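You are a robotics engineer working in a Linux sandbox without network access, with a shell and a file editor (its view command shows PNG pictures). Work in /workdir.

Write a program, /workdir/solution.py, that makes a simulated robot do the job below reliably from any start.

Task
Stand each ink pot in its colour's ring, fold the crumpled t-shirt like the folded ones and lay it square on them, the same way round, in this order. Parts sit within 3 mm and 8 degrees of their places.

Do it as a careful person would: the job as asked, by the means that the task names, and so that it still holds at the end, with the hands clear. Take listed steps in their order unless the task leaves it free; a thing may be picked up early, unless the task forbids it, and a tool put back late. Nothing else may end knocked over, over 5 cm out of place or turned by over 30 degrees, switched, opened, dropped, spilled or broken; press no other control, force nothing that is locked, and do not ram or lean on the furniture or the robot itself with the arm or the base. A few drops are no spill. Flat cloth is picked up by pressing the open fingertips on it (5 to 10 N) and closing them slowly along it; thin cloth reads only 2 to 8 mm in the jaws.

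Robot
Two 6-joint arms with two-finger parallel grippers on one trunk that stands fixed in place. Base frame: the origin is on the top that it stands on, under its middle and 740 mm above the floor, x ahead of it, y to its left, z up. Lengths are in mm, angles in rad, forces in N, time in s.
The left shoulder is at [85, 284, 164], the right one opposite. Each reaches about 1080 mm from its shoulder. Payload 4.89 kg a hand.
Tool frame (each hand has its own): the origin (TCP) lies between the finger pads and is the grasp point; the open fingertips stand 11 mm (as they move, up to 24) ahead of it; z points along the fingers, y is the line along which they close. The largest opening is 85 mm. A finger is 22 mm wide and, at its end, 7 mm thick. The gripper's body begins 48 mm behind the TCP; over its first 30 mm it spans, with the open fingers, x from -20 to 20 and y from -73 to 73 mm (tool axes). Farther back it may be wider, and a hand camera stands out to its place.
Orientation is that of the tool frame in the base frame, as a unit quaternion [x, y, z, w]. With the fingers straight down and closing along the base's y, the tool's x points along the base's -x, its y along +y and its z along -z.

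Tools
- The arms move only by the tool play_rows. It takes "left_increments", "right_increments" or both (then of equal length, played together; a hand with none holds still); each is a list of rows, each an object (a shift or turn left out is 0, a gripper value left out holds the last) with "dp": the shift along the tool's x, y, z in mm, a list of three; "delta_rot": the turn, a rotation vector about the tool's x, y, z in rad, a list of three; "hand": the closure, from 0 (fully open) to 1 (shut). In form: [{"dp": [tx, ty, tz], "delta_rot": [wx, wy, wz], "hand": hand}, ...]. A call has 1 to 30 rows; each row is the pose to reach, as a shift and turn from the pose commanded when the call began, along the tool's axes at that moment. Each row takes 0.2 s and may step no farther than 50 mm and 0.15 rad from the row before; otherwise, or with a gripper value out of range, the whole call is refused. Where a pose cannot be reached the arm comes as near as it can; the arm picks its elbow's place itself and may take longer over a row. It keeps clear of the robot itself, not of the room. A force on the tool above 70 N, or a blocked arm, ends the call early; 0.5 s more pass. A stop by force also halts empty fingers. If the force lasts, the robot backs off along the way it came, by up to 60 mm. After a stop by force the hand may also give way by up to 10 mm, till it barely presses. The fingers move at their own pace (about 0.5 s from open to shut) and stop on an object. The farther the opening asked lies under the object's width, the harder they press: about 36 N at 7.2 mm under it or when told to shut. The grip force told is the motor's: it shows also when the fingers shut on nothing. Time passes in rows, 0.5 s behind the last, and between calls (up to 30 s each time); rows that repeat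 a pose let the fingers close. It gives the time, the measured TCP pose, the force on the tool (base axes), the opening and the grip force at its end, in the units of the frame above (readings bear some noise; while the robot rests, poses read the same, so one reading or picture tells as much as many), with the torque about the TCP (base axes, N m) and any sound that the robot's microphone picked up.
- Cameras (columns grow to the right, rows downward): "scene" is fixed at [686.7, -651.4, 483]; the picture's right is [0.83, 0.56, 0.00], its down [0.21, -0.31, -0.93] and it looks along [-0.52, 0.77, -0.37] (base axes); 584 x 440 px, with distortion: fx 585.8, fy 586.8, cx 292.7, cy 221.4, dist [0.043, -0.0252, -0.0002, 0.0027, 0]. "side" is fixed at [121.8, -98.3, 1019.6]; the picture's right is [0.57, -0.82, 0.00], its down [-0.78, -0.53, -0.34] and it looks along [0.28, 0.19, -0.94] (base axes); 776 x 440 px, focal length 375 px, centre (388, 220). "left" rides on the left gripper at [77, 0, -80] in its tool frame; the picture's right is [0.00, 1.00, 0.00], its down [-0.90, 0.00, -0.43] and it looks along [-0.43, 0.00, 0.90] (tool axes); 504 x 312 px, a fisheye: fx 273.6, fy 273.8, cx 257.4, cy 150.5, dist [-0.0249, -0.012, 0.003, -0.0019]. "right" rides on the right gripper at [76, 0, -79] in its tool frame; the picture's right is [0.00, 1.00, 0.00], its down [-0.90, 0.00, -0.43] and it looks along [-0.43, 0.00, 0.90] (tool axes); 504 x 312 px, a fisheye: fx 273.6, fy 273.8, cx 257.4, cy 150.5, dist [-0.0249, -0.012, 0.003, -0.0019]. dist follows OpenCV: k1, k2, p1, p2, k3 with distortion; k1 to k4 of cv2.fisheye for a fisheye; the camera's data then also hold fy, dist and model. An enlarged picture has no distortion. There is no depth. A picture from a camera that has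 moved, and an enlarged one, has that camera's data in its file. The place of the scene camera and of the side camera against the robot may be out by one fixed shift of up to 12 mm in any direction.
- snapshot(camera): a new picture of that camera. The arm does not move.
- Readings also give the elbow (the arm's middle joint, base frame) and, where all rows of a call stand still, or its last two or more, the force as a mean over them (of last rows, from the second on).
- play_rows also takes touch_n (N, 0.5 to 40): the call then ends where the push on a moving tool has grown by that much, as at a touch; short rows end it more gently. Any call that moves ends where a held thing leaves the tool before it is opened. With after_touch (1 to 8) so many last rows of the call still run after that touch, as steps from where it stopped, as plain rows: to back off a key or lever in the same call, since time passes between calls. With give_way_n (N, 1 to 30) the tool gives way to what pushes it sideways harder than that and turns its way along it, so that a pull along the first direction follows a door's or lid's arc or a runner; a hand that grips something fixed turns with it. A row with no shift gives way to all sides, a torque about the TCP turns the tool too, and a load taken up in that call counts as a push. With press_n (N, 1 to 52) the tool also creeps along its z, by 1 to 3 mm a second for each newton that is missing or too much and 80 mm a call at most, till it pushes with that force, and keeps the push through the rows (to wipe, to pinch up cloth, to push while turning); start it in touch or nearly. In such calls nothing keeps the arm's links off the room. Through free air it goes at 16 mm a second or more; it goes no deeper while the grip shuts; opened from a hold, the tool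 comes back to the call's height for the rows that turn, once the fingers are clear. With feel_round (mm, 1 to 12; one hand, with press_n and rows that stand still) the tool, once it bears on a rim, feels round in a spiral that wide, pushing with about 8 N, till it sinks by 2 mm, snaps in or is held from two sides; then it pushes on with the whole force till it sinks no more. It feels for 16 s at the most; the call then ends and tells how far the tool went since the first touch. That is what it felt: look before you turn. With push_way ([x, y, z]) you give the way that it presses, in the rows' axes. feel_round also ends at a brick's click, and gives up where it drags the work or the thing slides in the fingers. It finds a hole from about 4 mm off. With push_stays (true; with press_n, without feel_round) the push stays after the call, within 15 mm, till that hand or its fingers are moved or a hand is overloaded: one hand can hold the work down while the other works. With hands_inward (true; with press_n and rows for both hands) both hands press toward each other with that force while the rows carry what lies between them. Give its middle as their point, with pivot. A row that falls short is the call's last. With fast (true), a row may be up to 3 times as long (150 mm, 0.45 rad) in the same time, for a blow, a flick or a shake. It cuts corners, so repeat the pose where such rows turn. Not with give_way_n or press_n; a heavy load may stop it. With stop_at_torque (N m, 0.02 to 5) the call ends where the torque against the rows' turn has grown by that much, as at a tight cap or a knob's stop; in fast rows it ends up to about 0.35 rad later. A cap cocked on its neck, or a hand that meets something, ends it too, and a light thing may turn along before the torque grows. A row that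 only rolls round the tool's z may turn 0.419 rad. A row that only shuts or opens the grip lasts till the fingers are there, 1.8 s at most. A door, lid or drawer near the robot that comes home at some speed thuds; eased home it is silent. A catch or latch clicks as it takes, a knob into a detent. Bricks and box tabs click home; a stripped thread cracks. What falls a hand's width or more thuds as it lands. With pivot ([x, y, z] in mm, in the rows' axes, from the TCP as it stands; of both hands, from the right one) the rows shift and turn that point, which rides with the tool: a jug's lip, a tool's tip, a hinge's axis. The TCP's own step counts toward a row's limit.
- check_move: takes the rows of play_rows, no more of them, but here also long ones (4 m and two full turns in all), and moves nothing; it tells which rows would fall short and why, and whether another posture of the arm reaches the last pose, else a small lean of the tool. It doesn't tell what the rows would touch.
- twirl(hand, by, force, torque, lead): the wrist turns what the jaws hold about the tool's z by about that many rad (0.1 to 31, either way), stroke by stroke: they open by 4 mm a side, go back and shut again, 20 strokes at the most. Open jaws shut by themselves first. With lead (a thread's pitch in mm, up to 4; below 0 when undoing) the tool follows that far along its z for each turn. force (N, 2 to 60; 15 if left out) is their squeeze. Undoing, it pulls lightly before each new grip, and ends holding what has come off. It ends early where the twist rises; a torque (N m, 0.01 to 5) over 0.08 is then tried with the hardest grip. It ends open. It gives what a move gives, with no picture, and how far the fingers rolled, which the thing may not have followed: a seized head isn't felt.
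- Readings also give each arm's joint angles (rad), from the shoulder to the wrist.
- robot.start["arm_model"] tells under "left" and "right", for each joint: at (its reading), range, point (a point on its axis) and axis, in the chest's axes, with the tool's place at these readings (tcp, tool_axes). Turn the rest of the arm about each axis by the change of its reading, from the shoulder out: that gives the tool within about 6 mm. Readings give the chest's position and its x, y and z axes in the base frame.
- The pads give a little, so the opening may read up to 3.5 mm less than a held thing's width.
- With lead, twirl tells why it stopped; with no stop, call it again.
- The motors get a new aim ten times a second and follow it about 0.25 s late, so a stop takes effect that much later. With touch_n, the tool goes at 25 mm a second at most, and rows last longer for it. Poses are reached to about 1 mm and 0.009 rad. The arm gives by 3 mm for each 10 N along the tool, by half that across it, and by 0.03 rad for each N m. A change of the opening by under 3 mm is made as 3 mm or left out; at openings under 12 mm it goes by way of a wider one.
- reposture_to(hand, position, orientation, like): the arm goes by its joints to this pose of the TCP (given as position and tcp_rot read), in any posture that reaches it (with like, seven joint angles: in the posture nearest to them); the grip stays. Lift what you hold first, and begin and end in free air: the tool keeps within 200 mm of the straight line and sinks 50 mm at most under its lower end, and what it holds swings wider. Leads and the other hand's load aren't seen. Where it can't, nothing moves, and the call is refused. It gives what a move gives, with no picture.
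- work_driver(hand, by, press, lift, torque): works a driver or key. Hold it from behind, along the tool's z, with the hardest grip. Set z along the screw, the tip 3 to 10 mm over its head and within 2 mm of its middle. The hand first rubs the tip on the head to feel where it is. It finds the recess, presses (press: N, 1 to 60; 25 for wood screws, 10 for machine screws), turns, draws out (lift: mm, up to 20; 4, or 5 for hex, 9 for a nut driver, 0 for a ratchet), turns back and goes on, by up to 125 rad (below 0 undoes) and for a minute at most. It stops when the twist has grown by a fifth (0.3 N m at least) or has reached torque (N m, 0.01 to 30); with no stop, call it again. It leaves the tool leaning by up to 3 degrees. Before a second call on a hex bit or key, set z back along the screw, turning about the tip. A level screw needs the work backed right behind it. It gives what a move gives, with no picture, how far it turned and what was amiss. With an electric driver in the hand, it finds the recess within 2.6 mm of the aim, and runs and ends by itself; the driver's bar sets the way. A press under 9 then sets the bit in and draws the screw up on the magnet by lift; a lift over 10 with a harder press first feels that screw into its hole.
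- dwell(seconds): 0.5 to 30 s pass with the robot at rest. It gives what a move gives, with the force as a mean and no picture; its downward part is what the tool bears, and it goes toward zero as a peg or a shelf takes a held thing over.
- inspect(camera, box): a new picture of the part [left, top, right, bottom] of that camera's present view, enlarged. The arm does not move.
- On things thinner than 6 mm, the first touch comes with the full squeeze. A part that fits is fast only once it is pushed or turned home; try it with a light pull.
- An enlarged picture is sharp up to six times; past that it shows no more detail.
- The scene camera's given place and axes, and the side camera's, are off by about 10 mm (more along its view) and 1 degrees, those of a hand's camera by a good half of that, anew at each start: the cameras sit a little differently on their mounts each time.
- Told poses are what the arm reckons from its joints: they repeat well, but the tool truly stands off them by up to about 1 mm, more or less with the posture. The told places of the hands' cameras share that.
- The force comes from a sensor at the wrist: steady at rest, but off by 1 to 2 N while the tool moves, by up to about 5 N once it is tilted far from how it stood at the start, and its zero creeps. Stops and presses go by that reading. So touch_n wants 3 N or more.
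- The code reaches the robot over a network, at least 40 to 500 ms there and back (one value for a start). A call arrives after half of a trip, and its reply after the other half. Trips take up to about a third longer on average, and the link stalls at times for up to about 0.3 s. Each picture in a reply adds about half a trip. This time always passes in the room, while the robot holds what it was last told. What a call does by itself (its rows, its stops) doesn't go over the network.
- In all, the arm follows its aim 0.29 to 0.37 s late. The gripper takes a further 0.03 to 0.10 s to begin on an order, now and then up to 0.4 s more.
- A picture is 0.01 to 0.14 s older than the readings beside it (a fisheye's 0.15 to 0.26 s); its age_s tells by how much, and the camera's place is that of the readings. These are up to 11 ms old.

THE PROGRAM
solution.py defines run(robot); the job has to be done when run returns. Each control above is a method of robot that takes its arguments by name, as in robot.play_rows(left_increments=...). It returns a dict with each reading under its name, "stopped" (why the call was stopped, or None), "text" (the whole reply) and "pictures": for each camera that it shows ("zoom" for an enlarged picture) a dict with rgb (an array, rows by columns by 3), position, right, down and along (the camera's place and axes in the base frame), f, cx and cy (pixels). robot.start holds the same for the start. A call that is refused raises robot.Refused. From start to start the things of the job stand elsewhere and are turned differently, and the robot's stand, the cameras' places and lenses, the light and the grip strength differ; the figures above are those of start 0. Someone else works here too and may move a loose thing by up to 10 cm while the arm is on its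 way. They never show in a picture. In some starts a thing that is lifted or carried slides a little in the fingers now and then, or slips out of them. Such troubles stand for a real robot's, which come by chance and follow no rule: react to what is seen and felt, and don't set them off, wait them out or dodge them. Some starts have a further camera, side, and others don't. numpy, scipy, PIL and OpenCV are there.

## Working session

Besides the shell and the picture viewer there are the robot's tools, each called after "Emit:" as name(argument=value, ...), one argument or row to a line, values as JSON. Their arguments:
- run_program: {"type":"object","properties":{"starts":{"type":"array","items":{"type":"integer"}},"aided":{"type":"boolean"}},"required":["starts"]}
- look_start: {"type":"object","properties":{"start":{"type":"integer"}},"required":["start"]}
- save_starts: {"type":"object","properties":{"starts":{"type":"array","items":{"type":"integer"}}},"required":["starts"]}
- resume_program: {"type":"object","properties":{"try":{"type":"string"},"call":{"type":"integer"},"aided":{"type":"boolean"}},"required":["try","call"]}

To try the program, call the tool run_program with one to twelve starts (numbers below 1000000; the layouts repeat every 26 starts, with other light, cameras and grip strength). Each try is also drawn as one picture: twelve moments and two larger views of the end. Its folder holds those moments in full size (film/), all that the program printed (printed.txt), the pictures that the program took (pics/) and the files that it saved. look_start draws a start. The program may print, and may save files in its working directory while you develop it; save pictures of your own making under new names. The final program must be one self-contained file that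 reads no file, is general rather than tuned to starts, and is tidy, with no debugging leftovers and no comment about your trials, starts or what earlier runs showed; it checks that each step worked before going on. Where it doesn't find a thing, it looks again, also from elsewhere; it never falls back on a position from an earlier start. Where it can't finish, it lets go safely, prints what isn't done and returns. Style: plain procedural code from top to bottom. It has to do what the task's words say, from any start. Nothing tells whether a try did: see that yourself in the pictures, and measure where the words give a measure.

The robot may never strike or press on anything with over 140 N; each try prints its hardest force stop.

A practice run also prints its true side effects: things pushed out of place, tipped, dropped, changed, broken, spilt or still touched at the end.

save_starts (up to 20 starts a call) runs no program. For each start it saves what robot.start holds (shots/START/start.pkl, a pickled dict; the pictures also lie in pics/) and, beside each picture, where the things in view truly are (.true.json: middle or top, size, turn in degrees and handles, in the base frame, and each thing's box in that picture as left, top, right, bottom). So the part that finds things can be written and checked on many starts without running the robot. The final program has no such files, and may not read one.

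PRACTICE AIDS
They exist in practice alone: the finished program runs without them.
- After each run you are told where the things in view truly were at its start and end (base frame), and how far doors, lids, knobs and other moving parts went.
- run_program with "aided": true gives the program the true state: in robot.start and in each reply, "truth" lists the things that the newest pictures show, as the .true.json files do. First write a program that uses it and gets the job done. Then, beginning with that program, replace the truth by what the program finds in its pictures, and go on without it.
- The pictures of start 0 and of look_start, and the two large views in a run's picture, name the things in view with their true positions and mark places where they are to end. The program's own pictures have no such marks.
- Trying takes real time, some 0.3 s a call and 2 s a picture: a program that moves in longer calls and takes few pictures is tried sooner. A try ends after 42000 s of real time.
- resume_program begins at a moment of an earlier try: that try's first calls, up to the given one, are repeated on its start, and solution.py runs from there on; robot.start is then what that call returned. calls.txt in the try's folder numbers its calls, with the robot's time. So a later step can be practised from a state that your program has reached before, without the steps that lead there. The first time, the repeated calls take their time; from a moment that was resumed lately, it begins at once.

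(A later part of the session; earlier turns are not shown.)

View /workdir/view/a.png

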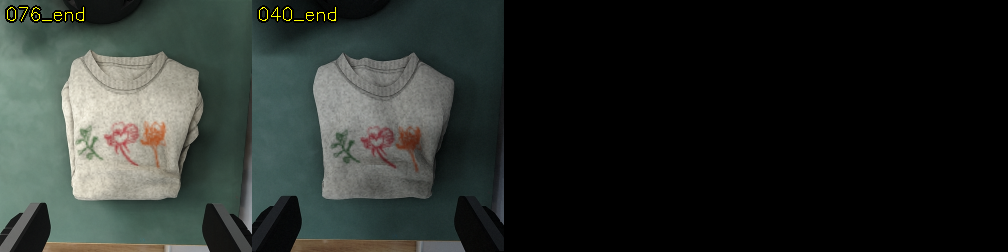

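```bash
cd /workdir; ls; wc -l src/*; cat src/50_pots.py
```

```text
__pycache__
dev
pics
queue
runs
shots
solution.py
src
src_bak_0140
src_bak_0250
src_bak_0800
src_bak_1025
src_bak_1724
src_bak_2115
src_bak_2250
src_old
start0
view
    9 src/00_head.py
  135 src/10_motion.py
   87 src/20_arm.py
  235 src/25_plan.py
  214 src/30_see.py
  116 src/40_room.py
  490 src/50_pots.py
  182 src/60_cloth.py
  165 src/70_tracks.py
  209 src/80_shirt.py
   31 src/90_run.py
 1873 total


# ---------------------------------------------------------------- the rack and the ink pots

RINGS, PITCH, RING, RACK_TOP = 5, 54., 24., 19.
POT_TOP, CAP, POT_RADIUS, SEAT = 49., 15.3, 16., 5.       # SEAT: how much higher a pot stands in its ring
POT_OPENING, GRIP_HEIGHT, CARRY_HEIGHT, LOOK_HEIGHT = 48., 42., 112., 125.
STANDING, LYING, ON_RACK = range(3)  # how a pot may be found, the likeliest first
PALE, VIVID = 0.3, 0.55              # strengths of colour: wood passes for a pale orange, but not for a vivid one


def ring_places(rack):
    return place(rack, PITCH * (np.arange(RINGS) - (RINGS - 1) / 2), 0)[:, :2]


def find_rings(picture, rack, reach):
    """Ring number -> middle, for the rings that show well near where they are thought to be."""
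    fits = [fit_round(picture, ring, [(RING, RACK_TOP)], reach) for ring in ring_places(rack)]
    return {k: middle for k, (middle, share) in enumerate(fits) if share > 0.6}


def rack_through(rings, rack):
    """The rack's frame that best fits these rings; one ring only shifts it."""
    found, expected = np.array(list(rings.values())), ring_places(rack)[list(rings)]
    turn = 0. if len(rings) < 2 else wrap(heading(np.polyfit(list(rings), found, 1)[0]) - rack[2])
    return frame(found.mean(0) + spin(UP, turn)[:2, :2] @ (rack[:2] - expected.mean(0)), rack[2] + turn)


def calibrate(hand, sights, anchors):
    """Find how the hand's camera sits on its mount from pictures of the rings. sights: (picture, ring number -> middle);
    anchors: where the other hand found the rings. Returns the rings."""
    seen = [(picture, list(rings), project(picture, [at(middle, RACK_TOP) for middle in rings.values()])) for picture, rings in sights]
    known = sorted({k for _, numbers, _ in seen for k in numbers})

    def spots(mount):
        return [dict(zip(numbers, on_plane(mounted(picture, mount), pixels, RACK_TOP)[:, :2])) for picture, numbers, pixels in seen]

    def middles(views):
        return {k: np.mean([view[k] for view in views if k in view], 0) for k in known}

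    def misses(mount):
        views = spots(mount)
        mean = middles(views)
        return np.concatenate([view[k] - mean[k] for view in views for k in view] + [0.2 * (mean[k] - anchors[k]) for k in mean if k in anchors]
                              + [0.4 * mount / MOUNT_PLAY])

    fit = optimize.least_squares(misses, STATE['mount'][hand], loss='soft_l1', f_scale=0.7)
    log('mount', hand, fit.x[:3], fit.x[3:] * 10, 'rms x10', 10 * np.std(fit.fun[:-6]), [len(numbers) for _, numbers, _ in seen])  # DEV
    STATE['mount'][hand] = fit.x
    return middles(spots(fit.x))


def study_rack(hand, rack, anchors):
    """Look at the rings from three sides, which places them and shows how the camera sits. Returns the rings and the pictures."""
    tag('rack' + hand[0])  # DEV
    sights = []
    for turn, ranges in ((0, (400, 500, 600)), (70, (220, 320, 450, 580)), (-70, (220, 320, 450, 580)), (35, (300, 450)), (-35, (300, 450))):
        views = [viewpoint(hand, rack, outward(hand, rack) + turn, away, 12) for away in ranges]
        views = [view for cost, view in views if cost < 90]
        if len(sights) == 3 or not views:
            continue
        travel_alone(hand, views[0], opening=OPENING)
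        picture = take(hand)
        rings = find_rings(picture, rack, 18)
        if len(rings) > 2:
            sights.append((picture, rings))
            rack = rack if anchors else rack_through(rings, rack)
    if len(sights) < (1 if anchors else 2):
        return {}, []
    return calibrate(hand, sights, anchors), [mounted(picture, STATE['mount'][hand]) for picture, _ in sights]


def hues(picture, rgb):
    """The colours in part of a picture, as steps away from grey. Also tells what is darker than the top."""
    all_tints, all_lights = tints(picture['rgb'])
    bare = bare_mask(all_tints, picture['clear'] > 0)
    bare = bare if bare.any() else ~bare
    tint, light = tints(rgb, 0.7)
    return tint - np.median(all_tints[bare], 0) - [0.2, 0.1], light < np.median(all_lights[bare]) - 0.25


def ring_colour(pictures, ring):
    """The ring's hue as a unit vector, or zeros for black. Glare pales a colour, but leaves it bright."""
    offsets = np.arange(-30., 31)
    band = abs(np.hypot(offsets[:, None], offsets) - (RING - 3)) < 1
    views = [(picture, *plan_view(picture, frame(ring, 0), offsets, offsets, RACK_TOP)) for picture in pictures]
    samples = np.vstack([np.c_[hues(picture, rgb)[0][band & seen], rgb[band & seen].max(1)] for picture, rgb, seen in views] + [np.zeros(3)])
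    colour = samples[:, :2].mean(0)
    return unit(colour) * (np.linalg.norm(colour) > 0.5 or np.median(samples[:, 2]) > 180)


def coloured(picture, colour, middle, offsets, z, vivid):
    """Where the picture, laid onto the level z about `middle`, shows this colour, and where it shows anything."""
    rgb, seen = plan_view(picture, frame(middle, 0), offsets, offsets, z)
    hue, dark = hues(picture, rgb)
    strength = np.linalg.norm(hue, axis=2)
    off = wrap(heading(hue.T).T - heading(colour))                     # shade turns a hue one way only: orange toward red
    return seen & ((-16 < off) & (off < 38) & (strength > vivid) if colour.any() else dark & (strength < 0.16)), seen


def on_rack(points):
    return outside(points, STATE['rack'], RACK_HALF) < 8


def search_grid(near, reach, fallen):
    """Offsets from a place, the points that they lead to, and at which of those a pot can be."""
    offsets = np.arange(-reach - 20., reach + 20, 2)
    grid = place(frame(near, 0), offsets[:, None], offsets[None])[..., :2]
    return offsets, grid, (on_rack(grid) == fallen) & (on_table(grid) > -10) & (np.linalg.norm(grid, axis=2) > 60)


def fit_pot(picture, guess, fallen):
    """Where the pot near `guess` stands, and how well its outline agrees: above 0 if well enough. A fallen one may lean."""
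    middle, agreed = fit_round(picture, guess, [(CAP, POT_TOP + 12 * fallen), (POT_RADIUS, 12 * fallen)], 9)
    return middle, agreed - (0.2 if fallen else 0.58)


def find_pot(picture, colour, near, reach, fallen=False):
    """Where a pot of this colour stands within `reach` of a place, or None: on the table, or `fallen` onto the rack."""
    offsets, grid, possible = search_grid(near, reach, fallen)
    best = 0, None
    for vivid in (VIVID, PALE) if colour.any() and not fallen else (VIVID,):
        like = coloured(picture, colour, near, offsets, POT_TOP + 12 * fallen, vivid)[0]
        labels, _ = ndimage.label(possible & (cv2.filter2D(like.astype(np.float32), -1, disc(6) / disc(6).sum()) > 0.8))
        for k in 1 + np.argsort(-np.bincount(labels.ravel())[1:])[:5]:
            # The cap is the end of the patch that lies farthest from the camera, or lies just beyond it where glare has bleached it.
            patch = grid[labels == k]
            away = np.linalg.norm(patch - picture['position'][:2], axis=1)
            end = patch[away > away.max() - 10].mean(0)
            for beyond in (0, 24):
                middle, agreed = fit_pot(picture, end + beyond * unit(end - picture['position'][:2]), fallen)
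                if agreed - beyond / 480 > best[0] and on_rack(middle) == fallen:
                    best = agreed, middle
                if best[0] > 0.32:
                    return best[1]
        if best[0] > 0.17:
            break
    return best[1]


def find_lying(pictures, colour):
    """The middle of the patch of this colour that is most like a pot on its side in size, or None."""
    offsets, grid, possible = search_grid(STATE['rack'], 480, False)
    best = 0.7, None
    for picture in pictures:
        like, seen = coloured(picture, colour, STATE['rack'], offsets, POT_RADIUS, VIVID)
        labels, _ = ndimage.label(closed(opened(like & possible, 2), 7))           # the label parts the colour in two
        for k in 1 + np.argsort(-np.bincount(labels.ravel())[1:])[:5]:
            middle, sides, _ = cv2.minAreaRect(grid[labels == k].astype(np.float32))
            unlike = abs(np.log(np.add(sorted(sides), 2) / [2 * POT_RADIUS, POT_TOP])).sum()
            if unlike < best[0]:
                best = unlike, np.array(middle)
    log('lying', best[1], 'unlike x100', 100 * best[0])  # DEV
    return best[1]


def fit_lying(picture, guess):
    """The frame of the pot that lies near `guess`, with u toward its cap, or None. The cap is the narrower end."""
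    steps = colour_steps(picture, guess, POT_RADIUS, 65.)
    marks = np.array([(u, side * POT_RADIUS, side * 90) for side in (1, -1) for u in np.arange(-21, 22, 2)]
                     + [(side * POT_TOP / 2, v, 90 - side * 90) for side in (1, -1) for v in np.arange(-12, 13, 3)])
    places = place(frame(guess, 0), *np.meshgrid(*[np.arange(-24, 25)] * 2))[..., :2].reshape(-1, 2)
    best = -1, None
    for angle in range(0, 180, 4):
        outline = place(frame((0, 0), angle), marks[:, 0], marks[:, 1])[:, :2]
        scores = np.minimum(steps(places[:, None] + outline, direction(angle + marks[:, 2]), 2.), 3.).mean(1)
        if scores.max() > best[0]:
            best = scores.max(), frame(places[scores.argmax()], angle)
    F = best[1]
    edge, clear = nearest_edges(steps, place(F, marks[:, 0], marks[:, 1])[:, :2], direction(F[2] + marks[:, 2]))
    widths = edge[:22] + edge[22:44]
    log('  lies', F, 'score x10', 10 * best[0], 'agree', 100 * np.mean((abs(edge) < 2) & (clear > 0.3)), 'widths x10', np.round(10 * widths))  # DEV
    if np.mean((abs(edge) < 2) & (clear > 0.3)) < 0.65:
        return None
    return frame(F, F[2] + 180 * (np.median(widths[:6]) < np.median(widths[-6:])))


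def stands_in_ring(picture, colour, ring):
    """Whether a cap of this colour shows over the ring, in a picture taken from the side. The paler it is, the surer its outline must be."""
    offsets = np.arange(-24., 25)
    shows = []
    for vivid in (VIVID, PALE):
        like, seen = coloured(picture, colour, ring, offsets, POT_TOP + SEAT, vivid)
        cap = seen & (np.hypot(offsets[:, None], offsets) < CAP - 3)
        shows.append(cap.sum() > 100 and like[cap].mean() > 0.55)
        log('  in ring?', 100 * like[cap].sum() / max(cap.sum(), 1))  # DEV
    return shows[0] or fit_round(picture, ring, [(CAP, POT_TOP + SEAT)], 3)[1] > (0.62 if shows[1] else 0.75)


def over_ring(ring, R):
    """The pose from which the camera sees the ring past the pot in the hand."""
    return at(ring - 85 * max(R[2, 0], 0) * unit(R[:2, 0]), LOOK_HEIGHT + 10), R


def finger_cost(spot, yaw, pitch, opening, neighbours):
    """How cramped the open fingers are between the neighbours."""
    fingers = [frame(spot[:2] + side * (opening / 2 + 7) * direction(yaw + 90), yaw) for side in (1, -1)]
    gap = min((outside(neighbours[:, :2], F, [11 + abs(pitch) / 3, 7]) - neighbours[:, 2]).min() for F in fingers)
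    return max(18 - gap, 0) ** 2 / 3


def plan_pot(pot, ring, neighbours, hands):
    """The cost, the hand, and its rotations at the pot and at the ring, that leave most room to the fingers and the arm.
    There is no rotation at the ring for a pot that is first stood on a free spot: one that is hard to get at, or may lean."""
    options = []
    yaws = np.arange(0, 360, 10)
    at_ring = STATE['rack'][2] + np.array([0, 20, -20, 40, -40, 180, 160, 200, 140, 220])
    for hand in hands:
        for pitch in (0, 18, -18, -32, -45, -56):
            costs = []
            for spot, turns in ((pot, yaws), (ring, at_ring)):
                R = np.array([down(yaw, pitch) for yaw in turns])
                stops = [[at(spot, z)] * len(R) for z in (GRIP_HEIGHT, LOOK_HEIGHT)] + [[over_ring(ring, r)[0] for r in R]] * (spot is ring)
                room = np.min([room_alone(hand, np.array(p), R) for p in stops], axis=0)
                costs.append(crowding(room) + abs(wrap(turns - outward(hand, spot))) ** 2 / 1500 + abs(pitch) + 12 * (hand != hands[0]))
            costs[0] += [finger_cost(pot, yaw, pitch, POT_OPENING, neighbours) for yaw in yaws]
            total = costs[0][:, None] + costs[1] + abs(wrap(yaws[:, None] - at_ring)) / 20 + abs(wrap(2 * (at_ring - at_ring[0]))) / 10
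            i, j = np.unravel_index(total.argmin(), total.shape)
            options.append((costs[0].min() + 200, hand, down(yaws[costs[0].argmin()], pitch), None))
            if not on_rack(pot):
                options.append((total.min(), hand, down(yaws[i], pitch), down(at_ring[j], pitch)))
    log('pot plan', [(o[0], o[1][0], np.degrees(np.arcsin(o[2][2, 0])), o[3] is not None) for o in sorted(options, key=lambda o: o[0])[:3]])  # DEV
    return min(options, key=lambda option: option[0])


def plan_lying(F, neighbours, hands):
    """The cost, the hand, its pose at a lying pot, the pot's width there, and the pitch at which to put the pot down.
    A quarter turn in pitch stands it up; where there is no room for that, it is first laid on a free spot."""
    grips = [(0, -45, 90), (0, -58, 90), (180, 45, -90), (180, 32, -90)] + [(turn, pitch, 0) for turn in (0, 90, 180, 270) for pitch in (0, -32, -50)]
    options = []
    for hand in hands:
        for turn, pitch, righting in grips:
            p, R = tip_pose(place(F, -10. * bool(righting), 0, 3.), down(F[2] + turn, pitch))
            size = POT_TOP if turn % 180 else 2 * POT_RADIUS
            room = room_alone(hand, [p, at(p, LOOK_HEIGHT)], [R, R]).min()
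            cost = crowding(room) + finger_cost(p, F[2] + turn, pitch, size + 16, neighbours) + (0 if righting else 90 + abs(pitch))
            options.append((cost, hand, (p, R), size, pitch + righting))
    return min(options, key=lambda option: option[0])


def neighbours_of(k, pots, heap):
    """What the fingers must keep off near pot k, as x, y and radius."""
    others = [at(pot, POT_RADIUS) for n, pot in pots.items() if n != k and pot is not None]
    if on_rack(pots[k]):
        rack = [at(ring, POT_RADIUS) for ring in ring_places(STATE['rack']) if distance(ring, pots[k]) > RING]
    else:
        rack = place(STATE['rack'], *np.meshgrid(np.arange(-130, 131, 20), (-22, 22)), 4.).reshape(-1, 3)
    return np.vstack([rack, np.c_[heap, np.full(len(heap), 4.)]] + others)


def search_pots(hands, colours, wanted, tried):
    """Look about the rack for these pots, from place after place. Returns the likeliest sighting of each: ring number -> (posture, place).
    A sighting counts for less each time that it has been tried in vain."""
    tag('search')  # DEV
    sightings, pictures = {k: [] for k in wanted}, []

    def note(k, posture, spot):
        if spot is not None:
            sightings[k].append((posture + 3 * sum((n, how) == (k, posture) and distance(there, spot) < 30 for n, how, there in tried), posture, spot))

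    for u, v in ((0, 0), (0, 170), (0, -170), (-170, 100), (170, 100), (-170, -100), (170, -100)):
        if not wanted:
            break
        target = place(STATE['rack'], u, v)
        cost, view, hand = min(((*viewpoint(hand, target, outward(hand, target), 400, 12), hand) for hand in hands), key=lambda o: o[0])
        if cost < 90:
            travel_alone(hand, view, opening=OPENING)
            pictures.append(take(hand))
            for k in wanted:
                note(k, STANDING, find_pot(pictures[-1], colours[k], target, 350))
            wanted = [k for k in wanted if all(doubt for doubt, _, _ in sightings[k])]
    for k in wanted:
        note(k, LYING, find_lying(pictures, colours[k]))
        for picture in pictures[:3]:
            note(k, ON_RACK, find_pot(picture, colours[k], STATE['rack'], 170, True))
    return {k: min(found, key=lambda sighting: sighting[0])[1:] for k, found in sightings.items() if found}


def pick_pot(k, hands, colours, pots, heap):
    """Close in on pot k, looking again on the way, and grip it. Returns the hand and its rotation for the ring, or None."""
    tag('pot')  # DEV
    cost, hand, R, R_ring = plan_pot(pots[k], ring_places(STATE['rack'])[k], neighbours_of(k, pots, heap), hands)
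    if cost > 500:
        raise GiveUp('an ink pot is out of reach')
    fallen = bool(on_rack(pots[k]))
    grip = GRIP_HEIGHT + 10 * fallen
    opening = POT_OPENING + 14 * fallen
    travel_alone(hand, (at(pots[k], LOOK_HEIGHT + 20 * fallen), R), CARRY_HEIGHT, opening)
    for height in (grip + 40 + 10 * fallen, grip):
        picture, expected = take(hand), pots[k]
        picture['clear'] = finger_mask(picture, width(hand))           # this close, the pot is in front of the rest of the robot
        middle, agreed = fit_pot(picture, expected, fallen) if height == grip else (None, 0)
        pots[k] = middle if agreed > 0.15 else find_pot(picture, colours[k], expected, 130, fallen)
        log('pot', k, pots[k], 'truth', dev_pot(pots[k]))  # DEV
        if pots[k] is None or distance(pots[k], expected) > 15:
            move({hand: [(at(pose(hand)[0], LOOK_HEIGHT), R)]})
            return None
        over, there = (at(pots[k], pose(hand)[0][2]), R), (at(pots[k], height), R)
        why = move({hand: [over, there, there]}, 30) if height > grip else move({hand: [over, there]}, 14, touch_n=6)
        if why:
            break
    if not why:
        jaws([hand], 0)
    if why or abs(width(hand) - 2 * POT_RADIUS) > 3.5 + 5 * fallen:
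        leave_pot(hand)
        pots[k] = None
        return None
    return hand, R_ring


def holds_pot(hand):
    return width(hand) > POT_RADIUS


def carry(hand, goal):
    travel({hand: goal, other_hand(hand): rest_pose(other_hand(hand))}, CARRY_HEIGHT, slowness=2)


def leave_pot(hand):
    """Open the fingers, if they are shut, and lift them clear."""
    p, R = pose(hand)
    shut = STATE['reading'][hand + '_finger_force'] > 5
    move({hand: [(p, R), (at(p, max(p[2], LOOK_HEIGHT)), R)]}, openings={hand: max(POT_OPENING, width(hand) + 16 * shut)})


def load(hand):
    """The force (N) and the torque (N mm) on the tool."""
    return np.array([STATE['reading'][hand + '_force'], 1000 * np.array(STATE['reading'][hand + '_torque'])])


def lower_into(hand, aim, R):
    """Lower the held pot till it bears. Where that is on the rim, step away from the side that bears it. Returns whether it went in."""
    seated, free, lift = GRIP_HEIGHT + SEAT, load(hand), 0
    for _ in range(8):
        move({hand: [(at(aim, pose(hand)[0][2] + lift), R), (at(aim, seated - 8), R)]}, 14, touch_n=6)
        p = pose(hand)[0]
        if not holds_pot(hand) or not 8 < p[2] - seated < 26:
            return holds_pot(hand) and p[2] - seated <= 8
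        play({hand: [(p - 4 * UP, R)] * 3})
        force, torque = load(hand) - free
        log('   bears', force, torque, 'at', (np.cross(UP, torque) - GRIP_HEIGHT * force)[:2] / max(force[2], 1))  # DEV
        lift = 7 * (force[2] > 3)                                      # a pot that no longer bears has slid past the rim
        aim = aim - 1.3 * unit((np.cross(UP, torque) - GRIP_HEIGHT * force)[:2]) if lift else pose(hand)[0][:2]
    return False


def seat_pot(hand, k, colour, R):
    """Carry the held pot to ring k and lower it in. Returns whether it went in; the fingers stay shut."""
    tag('ring')  # DEV
    for _ in range(3):
        ring = ring_places(STATE['rack'])[k]
        carry(hand, over_ring(ring, R))
        if not holds_pot(hand):
            return False
        picture = take(hand)
        ring, agreed = fit_round(picture, ring, [(RING, RACK_TOP)], 6)
        log('ring', k, ring, 'expected', ring_places(STATE['rack'])[k], 'colour off x10', 10 * np.linalg.norm(ring_colour([picture], ring) - colour))  # DEV
        if agreed > 0.5 and np.linalg.norm(ring_colour([picture], ring) - colour) < 0.7:
            STATE['rack'] = rack_through({k: ring}, STATE['rack'])
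            ring = ring + dev_offset(k)  # DEV
            return holds_pot(hand) and lower_into(hand, ring, R)
        refind_rack(hand)
    return False


def refind_rack(hand):
    """The rack is not where it was: find it from higher up."""
    tag('rack')  # DEV
    old = STATE['rack']
    carry(hand, viewpoint(hand, old, outward(hand, old), 420, 15)[1])
    picture = take(hand)
    bare, seen, _ = overview([picture])
    rack = find_rack(ndimage.binary_fill_holes(closed(seen & ~bare & (on_table(MAP) > 12), 3)), bare)
    for guess in [old] if rack is None else [frame(rack, old[2] + wrap(2 * (rack[2] - old[2])) / 2), old]:
        rings = find_rings(picture, guess, 16)
        if rings:
            STATE['rack'] = rack_through(rings, guess)
            return


def put_pot_down(hand, neighbours, pitch):
    """Put the held pot on a free spot beside the rack, with the fingers at this pitch. Returns the spot."""
    p, R = pose(hand)
    spots = place(STATE['rack'], *np.meshgrid(np.arange(-200, 201, 25), (-180, -150, -120, -90, 90, 120, 150, 180)), 30.).reshape(-1, 3)
    gaps = (np.linalg.norm(spots[:, None, :2] - neighbours[:, :2], axis=2) - neighbours[:, 2]).min(1)
    options = []
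    for turn in range(-90, 91, 30):
        turned = np.tile(down(heading(R[:, 1]) - 90 + turn, pitch), (len(spots), 1, 1))
        room = np.min([room_alone(hand, spots, turned), room_alone(hand, spots + 82 * UP, turned), gaps - 35, on_table(spots) - 60], axis=0)
        cost = crowding(room) + np.linalg.norm(spots - p, axis=1) / 10 + abs(turn) / 10
        options.append((cost.min(), spots[cost.argmin()], turned[0]))
    _, spot, R = min(options, key=lambda option: option[0])
    carry(hand, (at(spot, CARRY_HEIGHT), R))
    if holds_pot(hand):
        move({hand: [(at(spot, 16), R)]}, 14, touch_n=5)
    return spot[:2]


def right_pot(near, hands, neighbours):
    """Look straight down at a pot that lies on its side, take it, and put it down on a free spot, upright if the grip allows."""
    tag('lying')  # DEV
    cost, view, hand = min(((*viewpoint(hand, near, outward(hand, near) + turn, 240), hand) for hand in hands for turn in (0, 60, -60)), key=lambda o: o[0])
    if cost > 90:
        return
    travel_alone(hand, view, opening=OPENING)
    F = fit_lying(take(hand, box_about(hand, project(take(hand), at(near, POT_RADIUS)), 75)), near)
    if F is None:
        return
    cost, hand, (p, R), size, pitch = plan_lying(F, neighbours, hands)
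    log('lying plan', F, cost, hand, heading(R[:, 1]) - 90 - F[2], np.degrees(np.arcsin(R[2, 0])), size, pitch)  # DEV
    if cost > 400:
        raise GiveUp('an ink pot has fallen over out of reach')
    travel_alone(hand, (at(p, CARRY_HEIGHT), R), CARRY_HEIGHT, size + 16)
    if move({hand: [(p, R)]}, 14, touch_n=6) is None:
        jaws([hand], 0)
        if abs(width(hand) - size) < 3.5:
            put_pot_down(hand, neighbours, pitch)
    leave_pot(hand)


def check_pots(hands, colours):
    """The numbers of the rings in which the right pot is seen to stand."""
    tag('check')  # DEV
    standing = set()
    for side in (1, -1):
        target = place(STATE['rack'], 0, side * 200)
        cost, view, hand = min(((*viewpoint(hand, target, STATE['rack'][2] + turn, 360, 9), hand) for hand in hands for turn in (0, 180)), key=lambda o: o[0])
        if cost < 90 and len(standing) < RINGS:
            travel_alone(hand, view, opening=OPENING)
            picture = take(hand)
            standing |= {k for k, ring in enumerate(ring_places(STATE['rack'])) if stands_in_ring(picture, colours[k], ring)}
    return standing


def move_pots(hands, colours, pots, heap):
    """Bring these pots (ring number -> place, or None) to their rings."""
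    tried, postures = [], dict.fromkeys(pots, STANDING)
    for _ in range(3 * len(pots) + 5):
        for k, sighting in search_pots(hands, colours, [k for k in pots if pots[k] is None], tried).items():
            postures[k], pots[k] = sighting
        pots = {k: pot for k, pot in pots.items() if pot is not None}
        if not pots:
            return
        # Fallen pots come first, then those with most room about them.
        k = max(pots, key=lambda k: 400 * (postures[k] != STANDING) - 200 * (sum(n == k for n, _, _ in tried) // 2)
                + min([distance(pots[k], pots[n]) for n in pots if n != k] + [200]))
        tried.append((k, postures[k], pots[k]))
        log('TRY', k, postures[k], pots[k])  # DEV
        standing = [pots.get(n, ring) for n, ring in enumerate(ring_places(STATE['rack'])) if n != k]
        STATE['blocks'] = [(STATE['rack'], RACK_HALF, RACK_TOP)] + [(frame(pot, 0), 12., POT_TOP + SEAT) for pot in standing]
        if postures[k] == LYING:
            right_pot(pots[k], hands, neighbours_of(k, pots, heap))
            pots[k] = None
            continue
        grip = pick_pot(k, hands, colours, pots, heap)
        if grip is None:
            continue
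        hand, R = grip
        if R is not None and seat_pot(hand, k, colours[k], R):
            del pots[k]
        else:
            spot = put_pot_down(hand, neighbours_of(k, pots, heap), np.degrees(np.arcsin(pose(hand)[1][2, 0]))) if holds_pot(hand) else None
            postures[k], pots[k] = STANDING, spot if holds_pot(hand) else None
        leave_pot(hand)


def stand_pots(pictures, rack, heap):
    """Stand each pot in the ring of its colour."""
    hands, anchors, close = [], {}, []
    for hand in sorted(HANDS, key=lambda hand: distance(rack, FOOT[hand])):
        rings, views = study_rack(hand, rack, anchors)
        if rings and not anchors:
            anchors, rack = rings, rack_through(rings, rack)
        hands, close = hands + [hand] * (len(views) > 1), close + views
    if not anchors:
        raise GiveUp('the rings of the rack were not found')
    STATE.update(rack=rack, calibrated=hands)
    colours = [ring_colour(close, ring) for ring in ring_places(rack)]
    pots = dict.fromkeys(range(RINGS))
    for picture in close + [mounted(picture, STATE['mount'][picture['hand']]) for picture in pictures]:
        pots.update({k: find_pot(picture, colours[k], rack, 400) for k in pots if pots[k] is None})
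    log('colours x10', [10 * c for c in colours], 'pots', pots)  # DEV
    if dev_skip('pots'): return  # DEV
    dev_topple(hands, colours, pots, heap)  # DEV
    for _ in range(2):
        move_pots(hands, colours, pots, heap)
        pots = dict.fromkeys(set(range(RINGS)) - check_pots(hands, colours))
        if not pots:
            return
    raise GiveUp(f'{len(pots)} of the ink pots could not be stood in their rings')
```

```bash
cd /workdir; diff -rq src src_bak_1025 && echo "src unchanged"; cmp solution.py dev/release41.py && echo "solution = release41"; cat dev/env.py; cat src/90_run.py
```

```text
src unchanged
solution = release41
"exec this: loads src + devlib into the caller's globals, logs to stdout"
import os,sys,glob,pickle
os.makedirs('/tmp/e_start0',exist_ok=True); os.chdir('/tmp/e_start0')
for f in sorted(glob.glob('/workdir/src/[0-9]*.py'))+['/workdir/dev/devlib.py']: exec(compile(open(f).read(),f,'exec'))
sys.path.insert(0,'/workdir/dev'); from mont import mont
def log(*a):
    if not os.environ.get('QUIET'): print(*[fmt(x) for x in a])
def fresh(s):
    global START; START=s
    STATE.clear(); st=pickle.load(open(f'/workdir/shots/{s%26}/start.pkl','rb'))
    STATE.update(reading=st, walls=[], blocks=[], gains={}, mount={h: np.zeros(6) for h in HANDS}); return true_room(s)
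def pics(pattern):
    return [pickle.load(open(f,'rb'))+(f,) for f in sorted(glob.glob('/workdir/runs/'+pattern))]
def show(ims,cols,labs=None,name='a'): mont([np.clip(i,0,255).astype(np.uint8) for i in ims],cols,f'/workdir/view/{name}.png',labs or ['']*len(ims))
np.set_printoptions(precision=1,suppress=True,linewidth=170)
import json
def raw_pics(run, kinds=('left','right','zoom'), first=0, last=9999):
    "pictures of a release run, as take() gives them (mount ignored)"
    out={}; hand='left'; a=np.radians(25.5); M=np.array([[0,1,0],[-np.cos(a),0,-np.sin(a)],[-np.sin(a),0,np.cos(a)]]); lastpos={}
    for f in sorted(glob.glob(f'/workdir/runs/{run}/pics/*.json')):
        n,kind=os.path.basename(f)[:-5].split('_'); n=int(n)
        if n==0 or kind not in ('left','right','zoom'): continue
        p={k:(np.array(v) if isinstance(v,list) else v) for k,v in json.load(open(f)).items()}
        if not (n<=3 or first<=n<=last and kind in kinds): continue
        p['rgb']=cv2.imread(f[:-5]+'.png')[:,:,::-1].copy()
        if kind!='zoom':
            hand=kind; R=Rotation.from_matrix(np.c_[p['right'],p['down'],p['along']]@M).as_matrix(); p['tool']=(p['position']-R@[76.5,0,-79.5],R); p['hand']=hand
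            o=other_hand(hand); STATE['reading']=dict(STATE['reading'])
            for h,(q,r) in ((hand,p['tool']),(o,rest_pose(o))): STATE['reading'].update({h+'_position':q,h+'_tcp_rot':Rotation.from_matrix(r).as_quat()})
            p['clear']=finger_mask(p,85)&arm_mask(p)
        else: p['hand']=os.environ.get('ZH','left'); p['clear']=np.ones(p['rgb'].shape[:2],np.uint8)
        out[n]=balanced(p)
    return out


# ---------------------------------------------------------------- the job

def put_all_down():
    """Lower whatever the hands still hold till it bears, let go of it, and lift them clear."""
    holding = [hand for hand in HANDS if holds_cloth(hand) and STATE['reading'][hand + '_finger_force'] > 5]
    for hand in holding:
        p, R = pose(hand)
        move({hand: [(at(p, min(p[2], 110)), R), (at(p, GRIP_HEIGHT - 6), R)]}, touch_n=5)
    jaws(HANDS, 60)
    move({hand: [(at(pose(hand)[0], max(pose(hand)[0][2], LOOK_HEIGHT)), pose(hand)[1])] for hand in HANDS})


def run(robot):
    STATE.update({'robot': robot, 'reading': robot.start, 'walls': [(np.array([-1., 0.]), 235.)], 'blocks': [], 'edges': [],
                  'mount': {hand: np.zeros(6) for hand in HANDS}, 'gains': {}, 'looked again': False})
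    note_truth(robot.start)  # DEV
    left_to_do = ['stand the ink pots in their rings', 'fold the t-shirt and lay it on the pile']
    try:
        pictures, rack, heap, pile = survey()
        patch = cloth_patch(pictures, heap, 10.)
        stand_pots(pictures, rack, np.vstack([patch['outline'][::8], patch['points'][::150]]) if patch else np.zeros((0, 2)))
        left_to_do.pop(0)
        if dev_skip('shirt'): return  # DEV
        fold_shirt(heap, pile)
        print('Done: the ink pots stand in their rings, and the t-shirt lies folded on the pile.')
    except (GiveUp, robot.Refused, ValueError, IndexError) as reason:      # the last two: a picture held nothing to measure
        log('GAVE UP', str(reason))  # DEV
        print(f'Stopped: {reason}. Not done: {"; ".join(left_to_do)}.')
        put_all_down()
```

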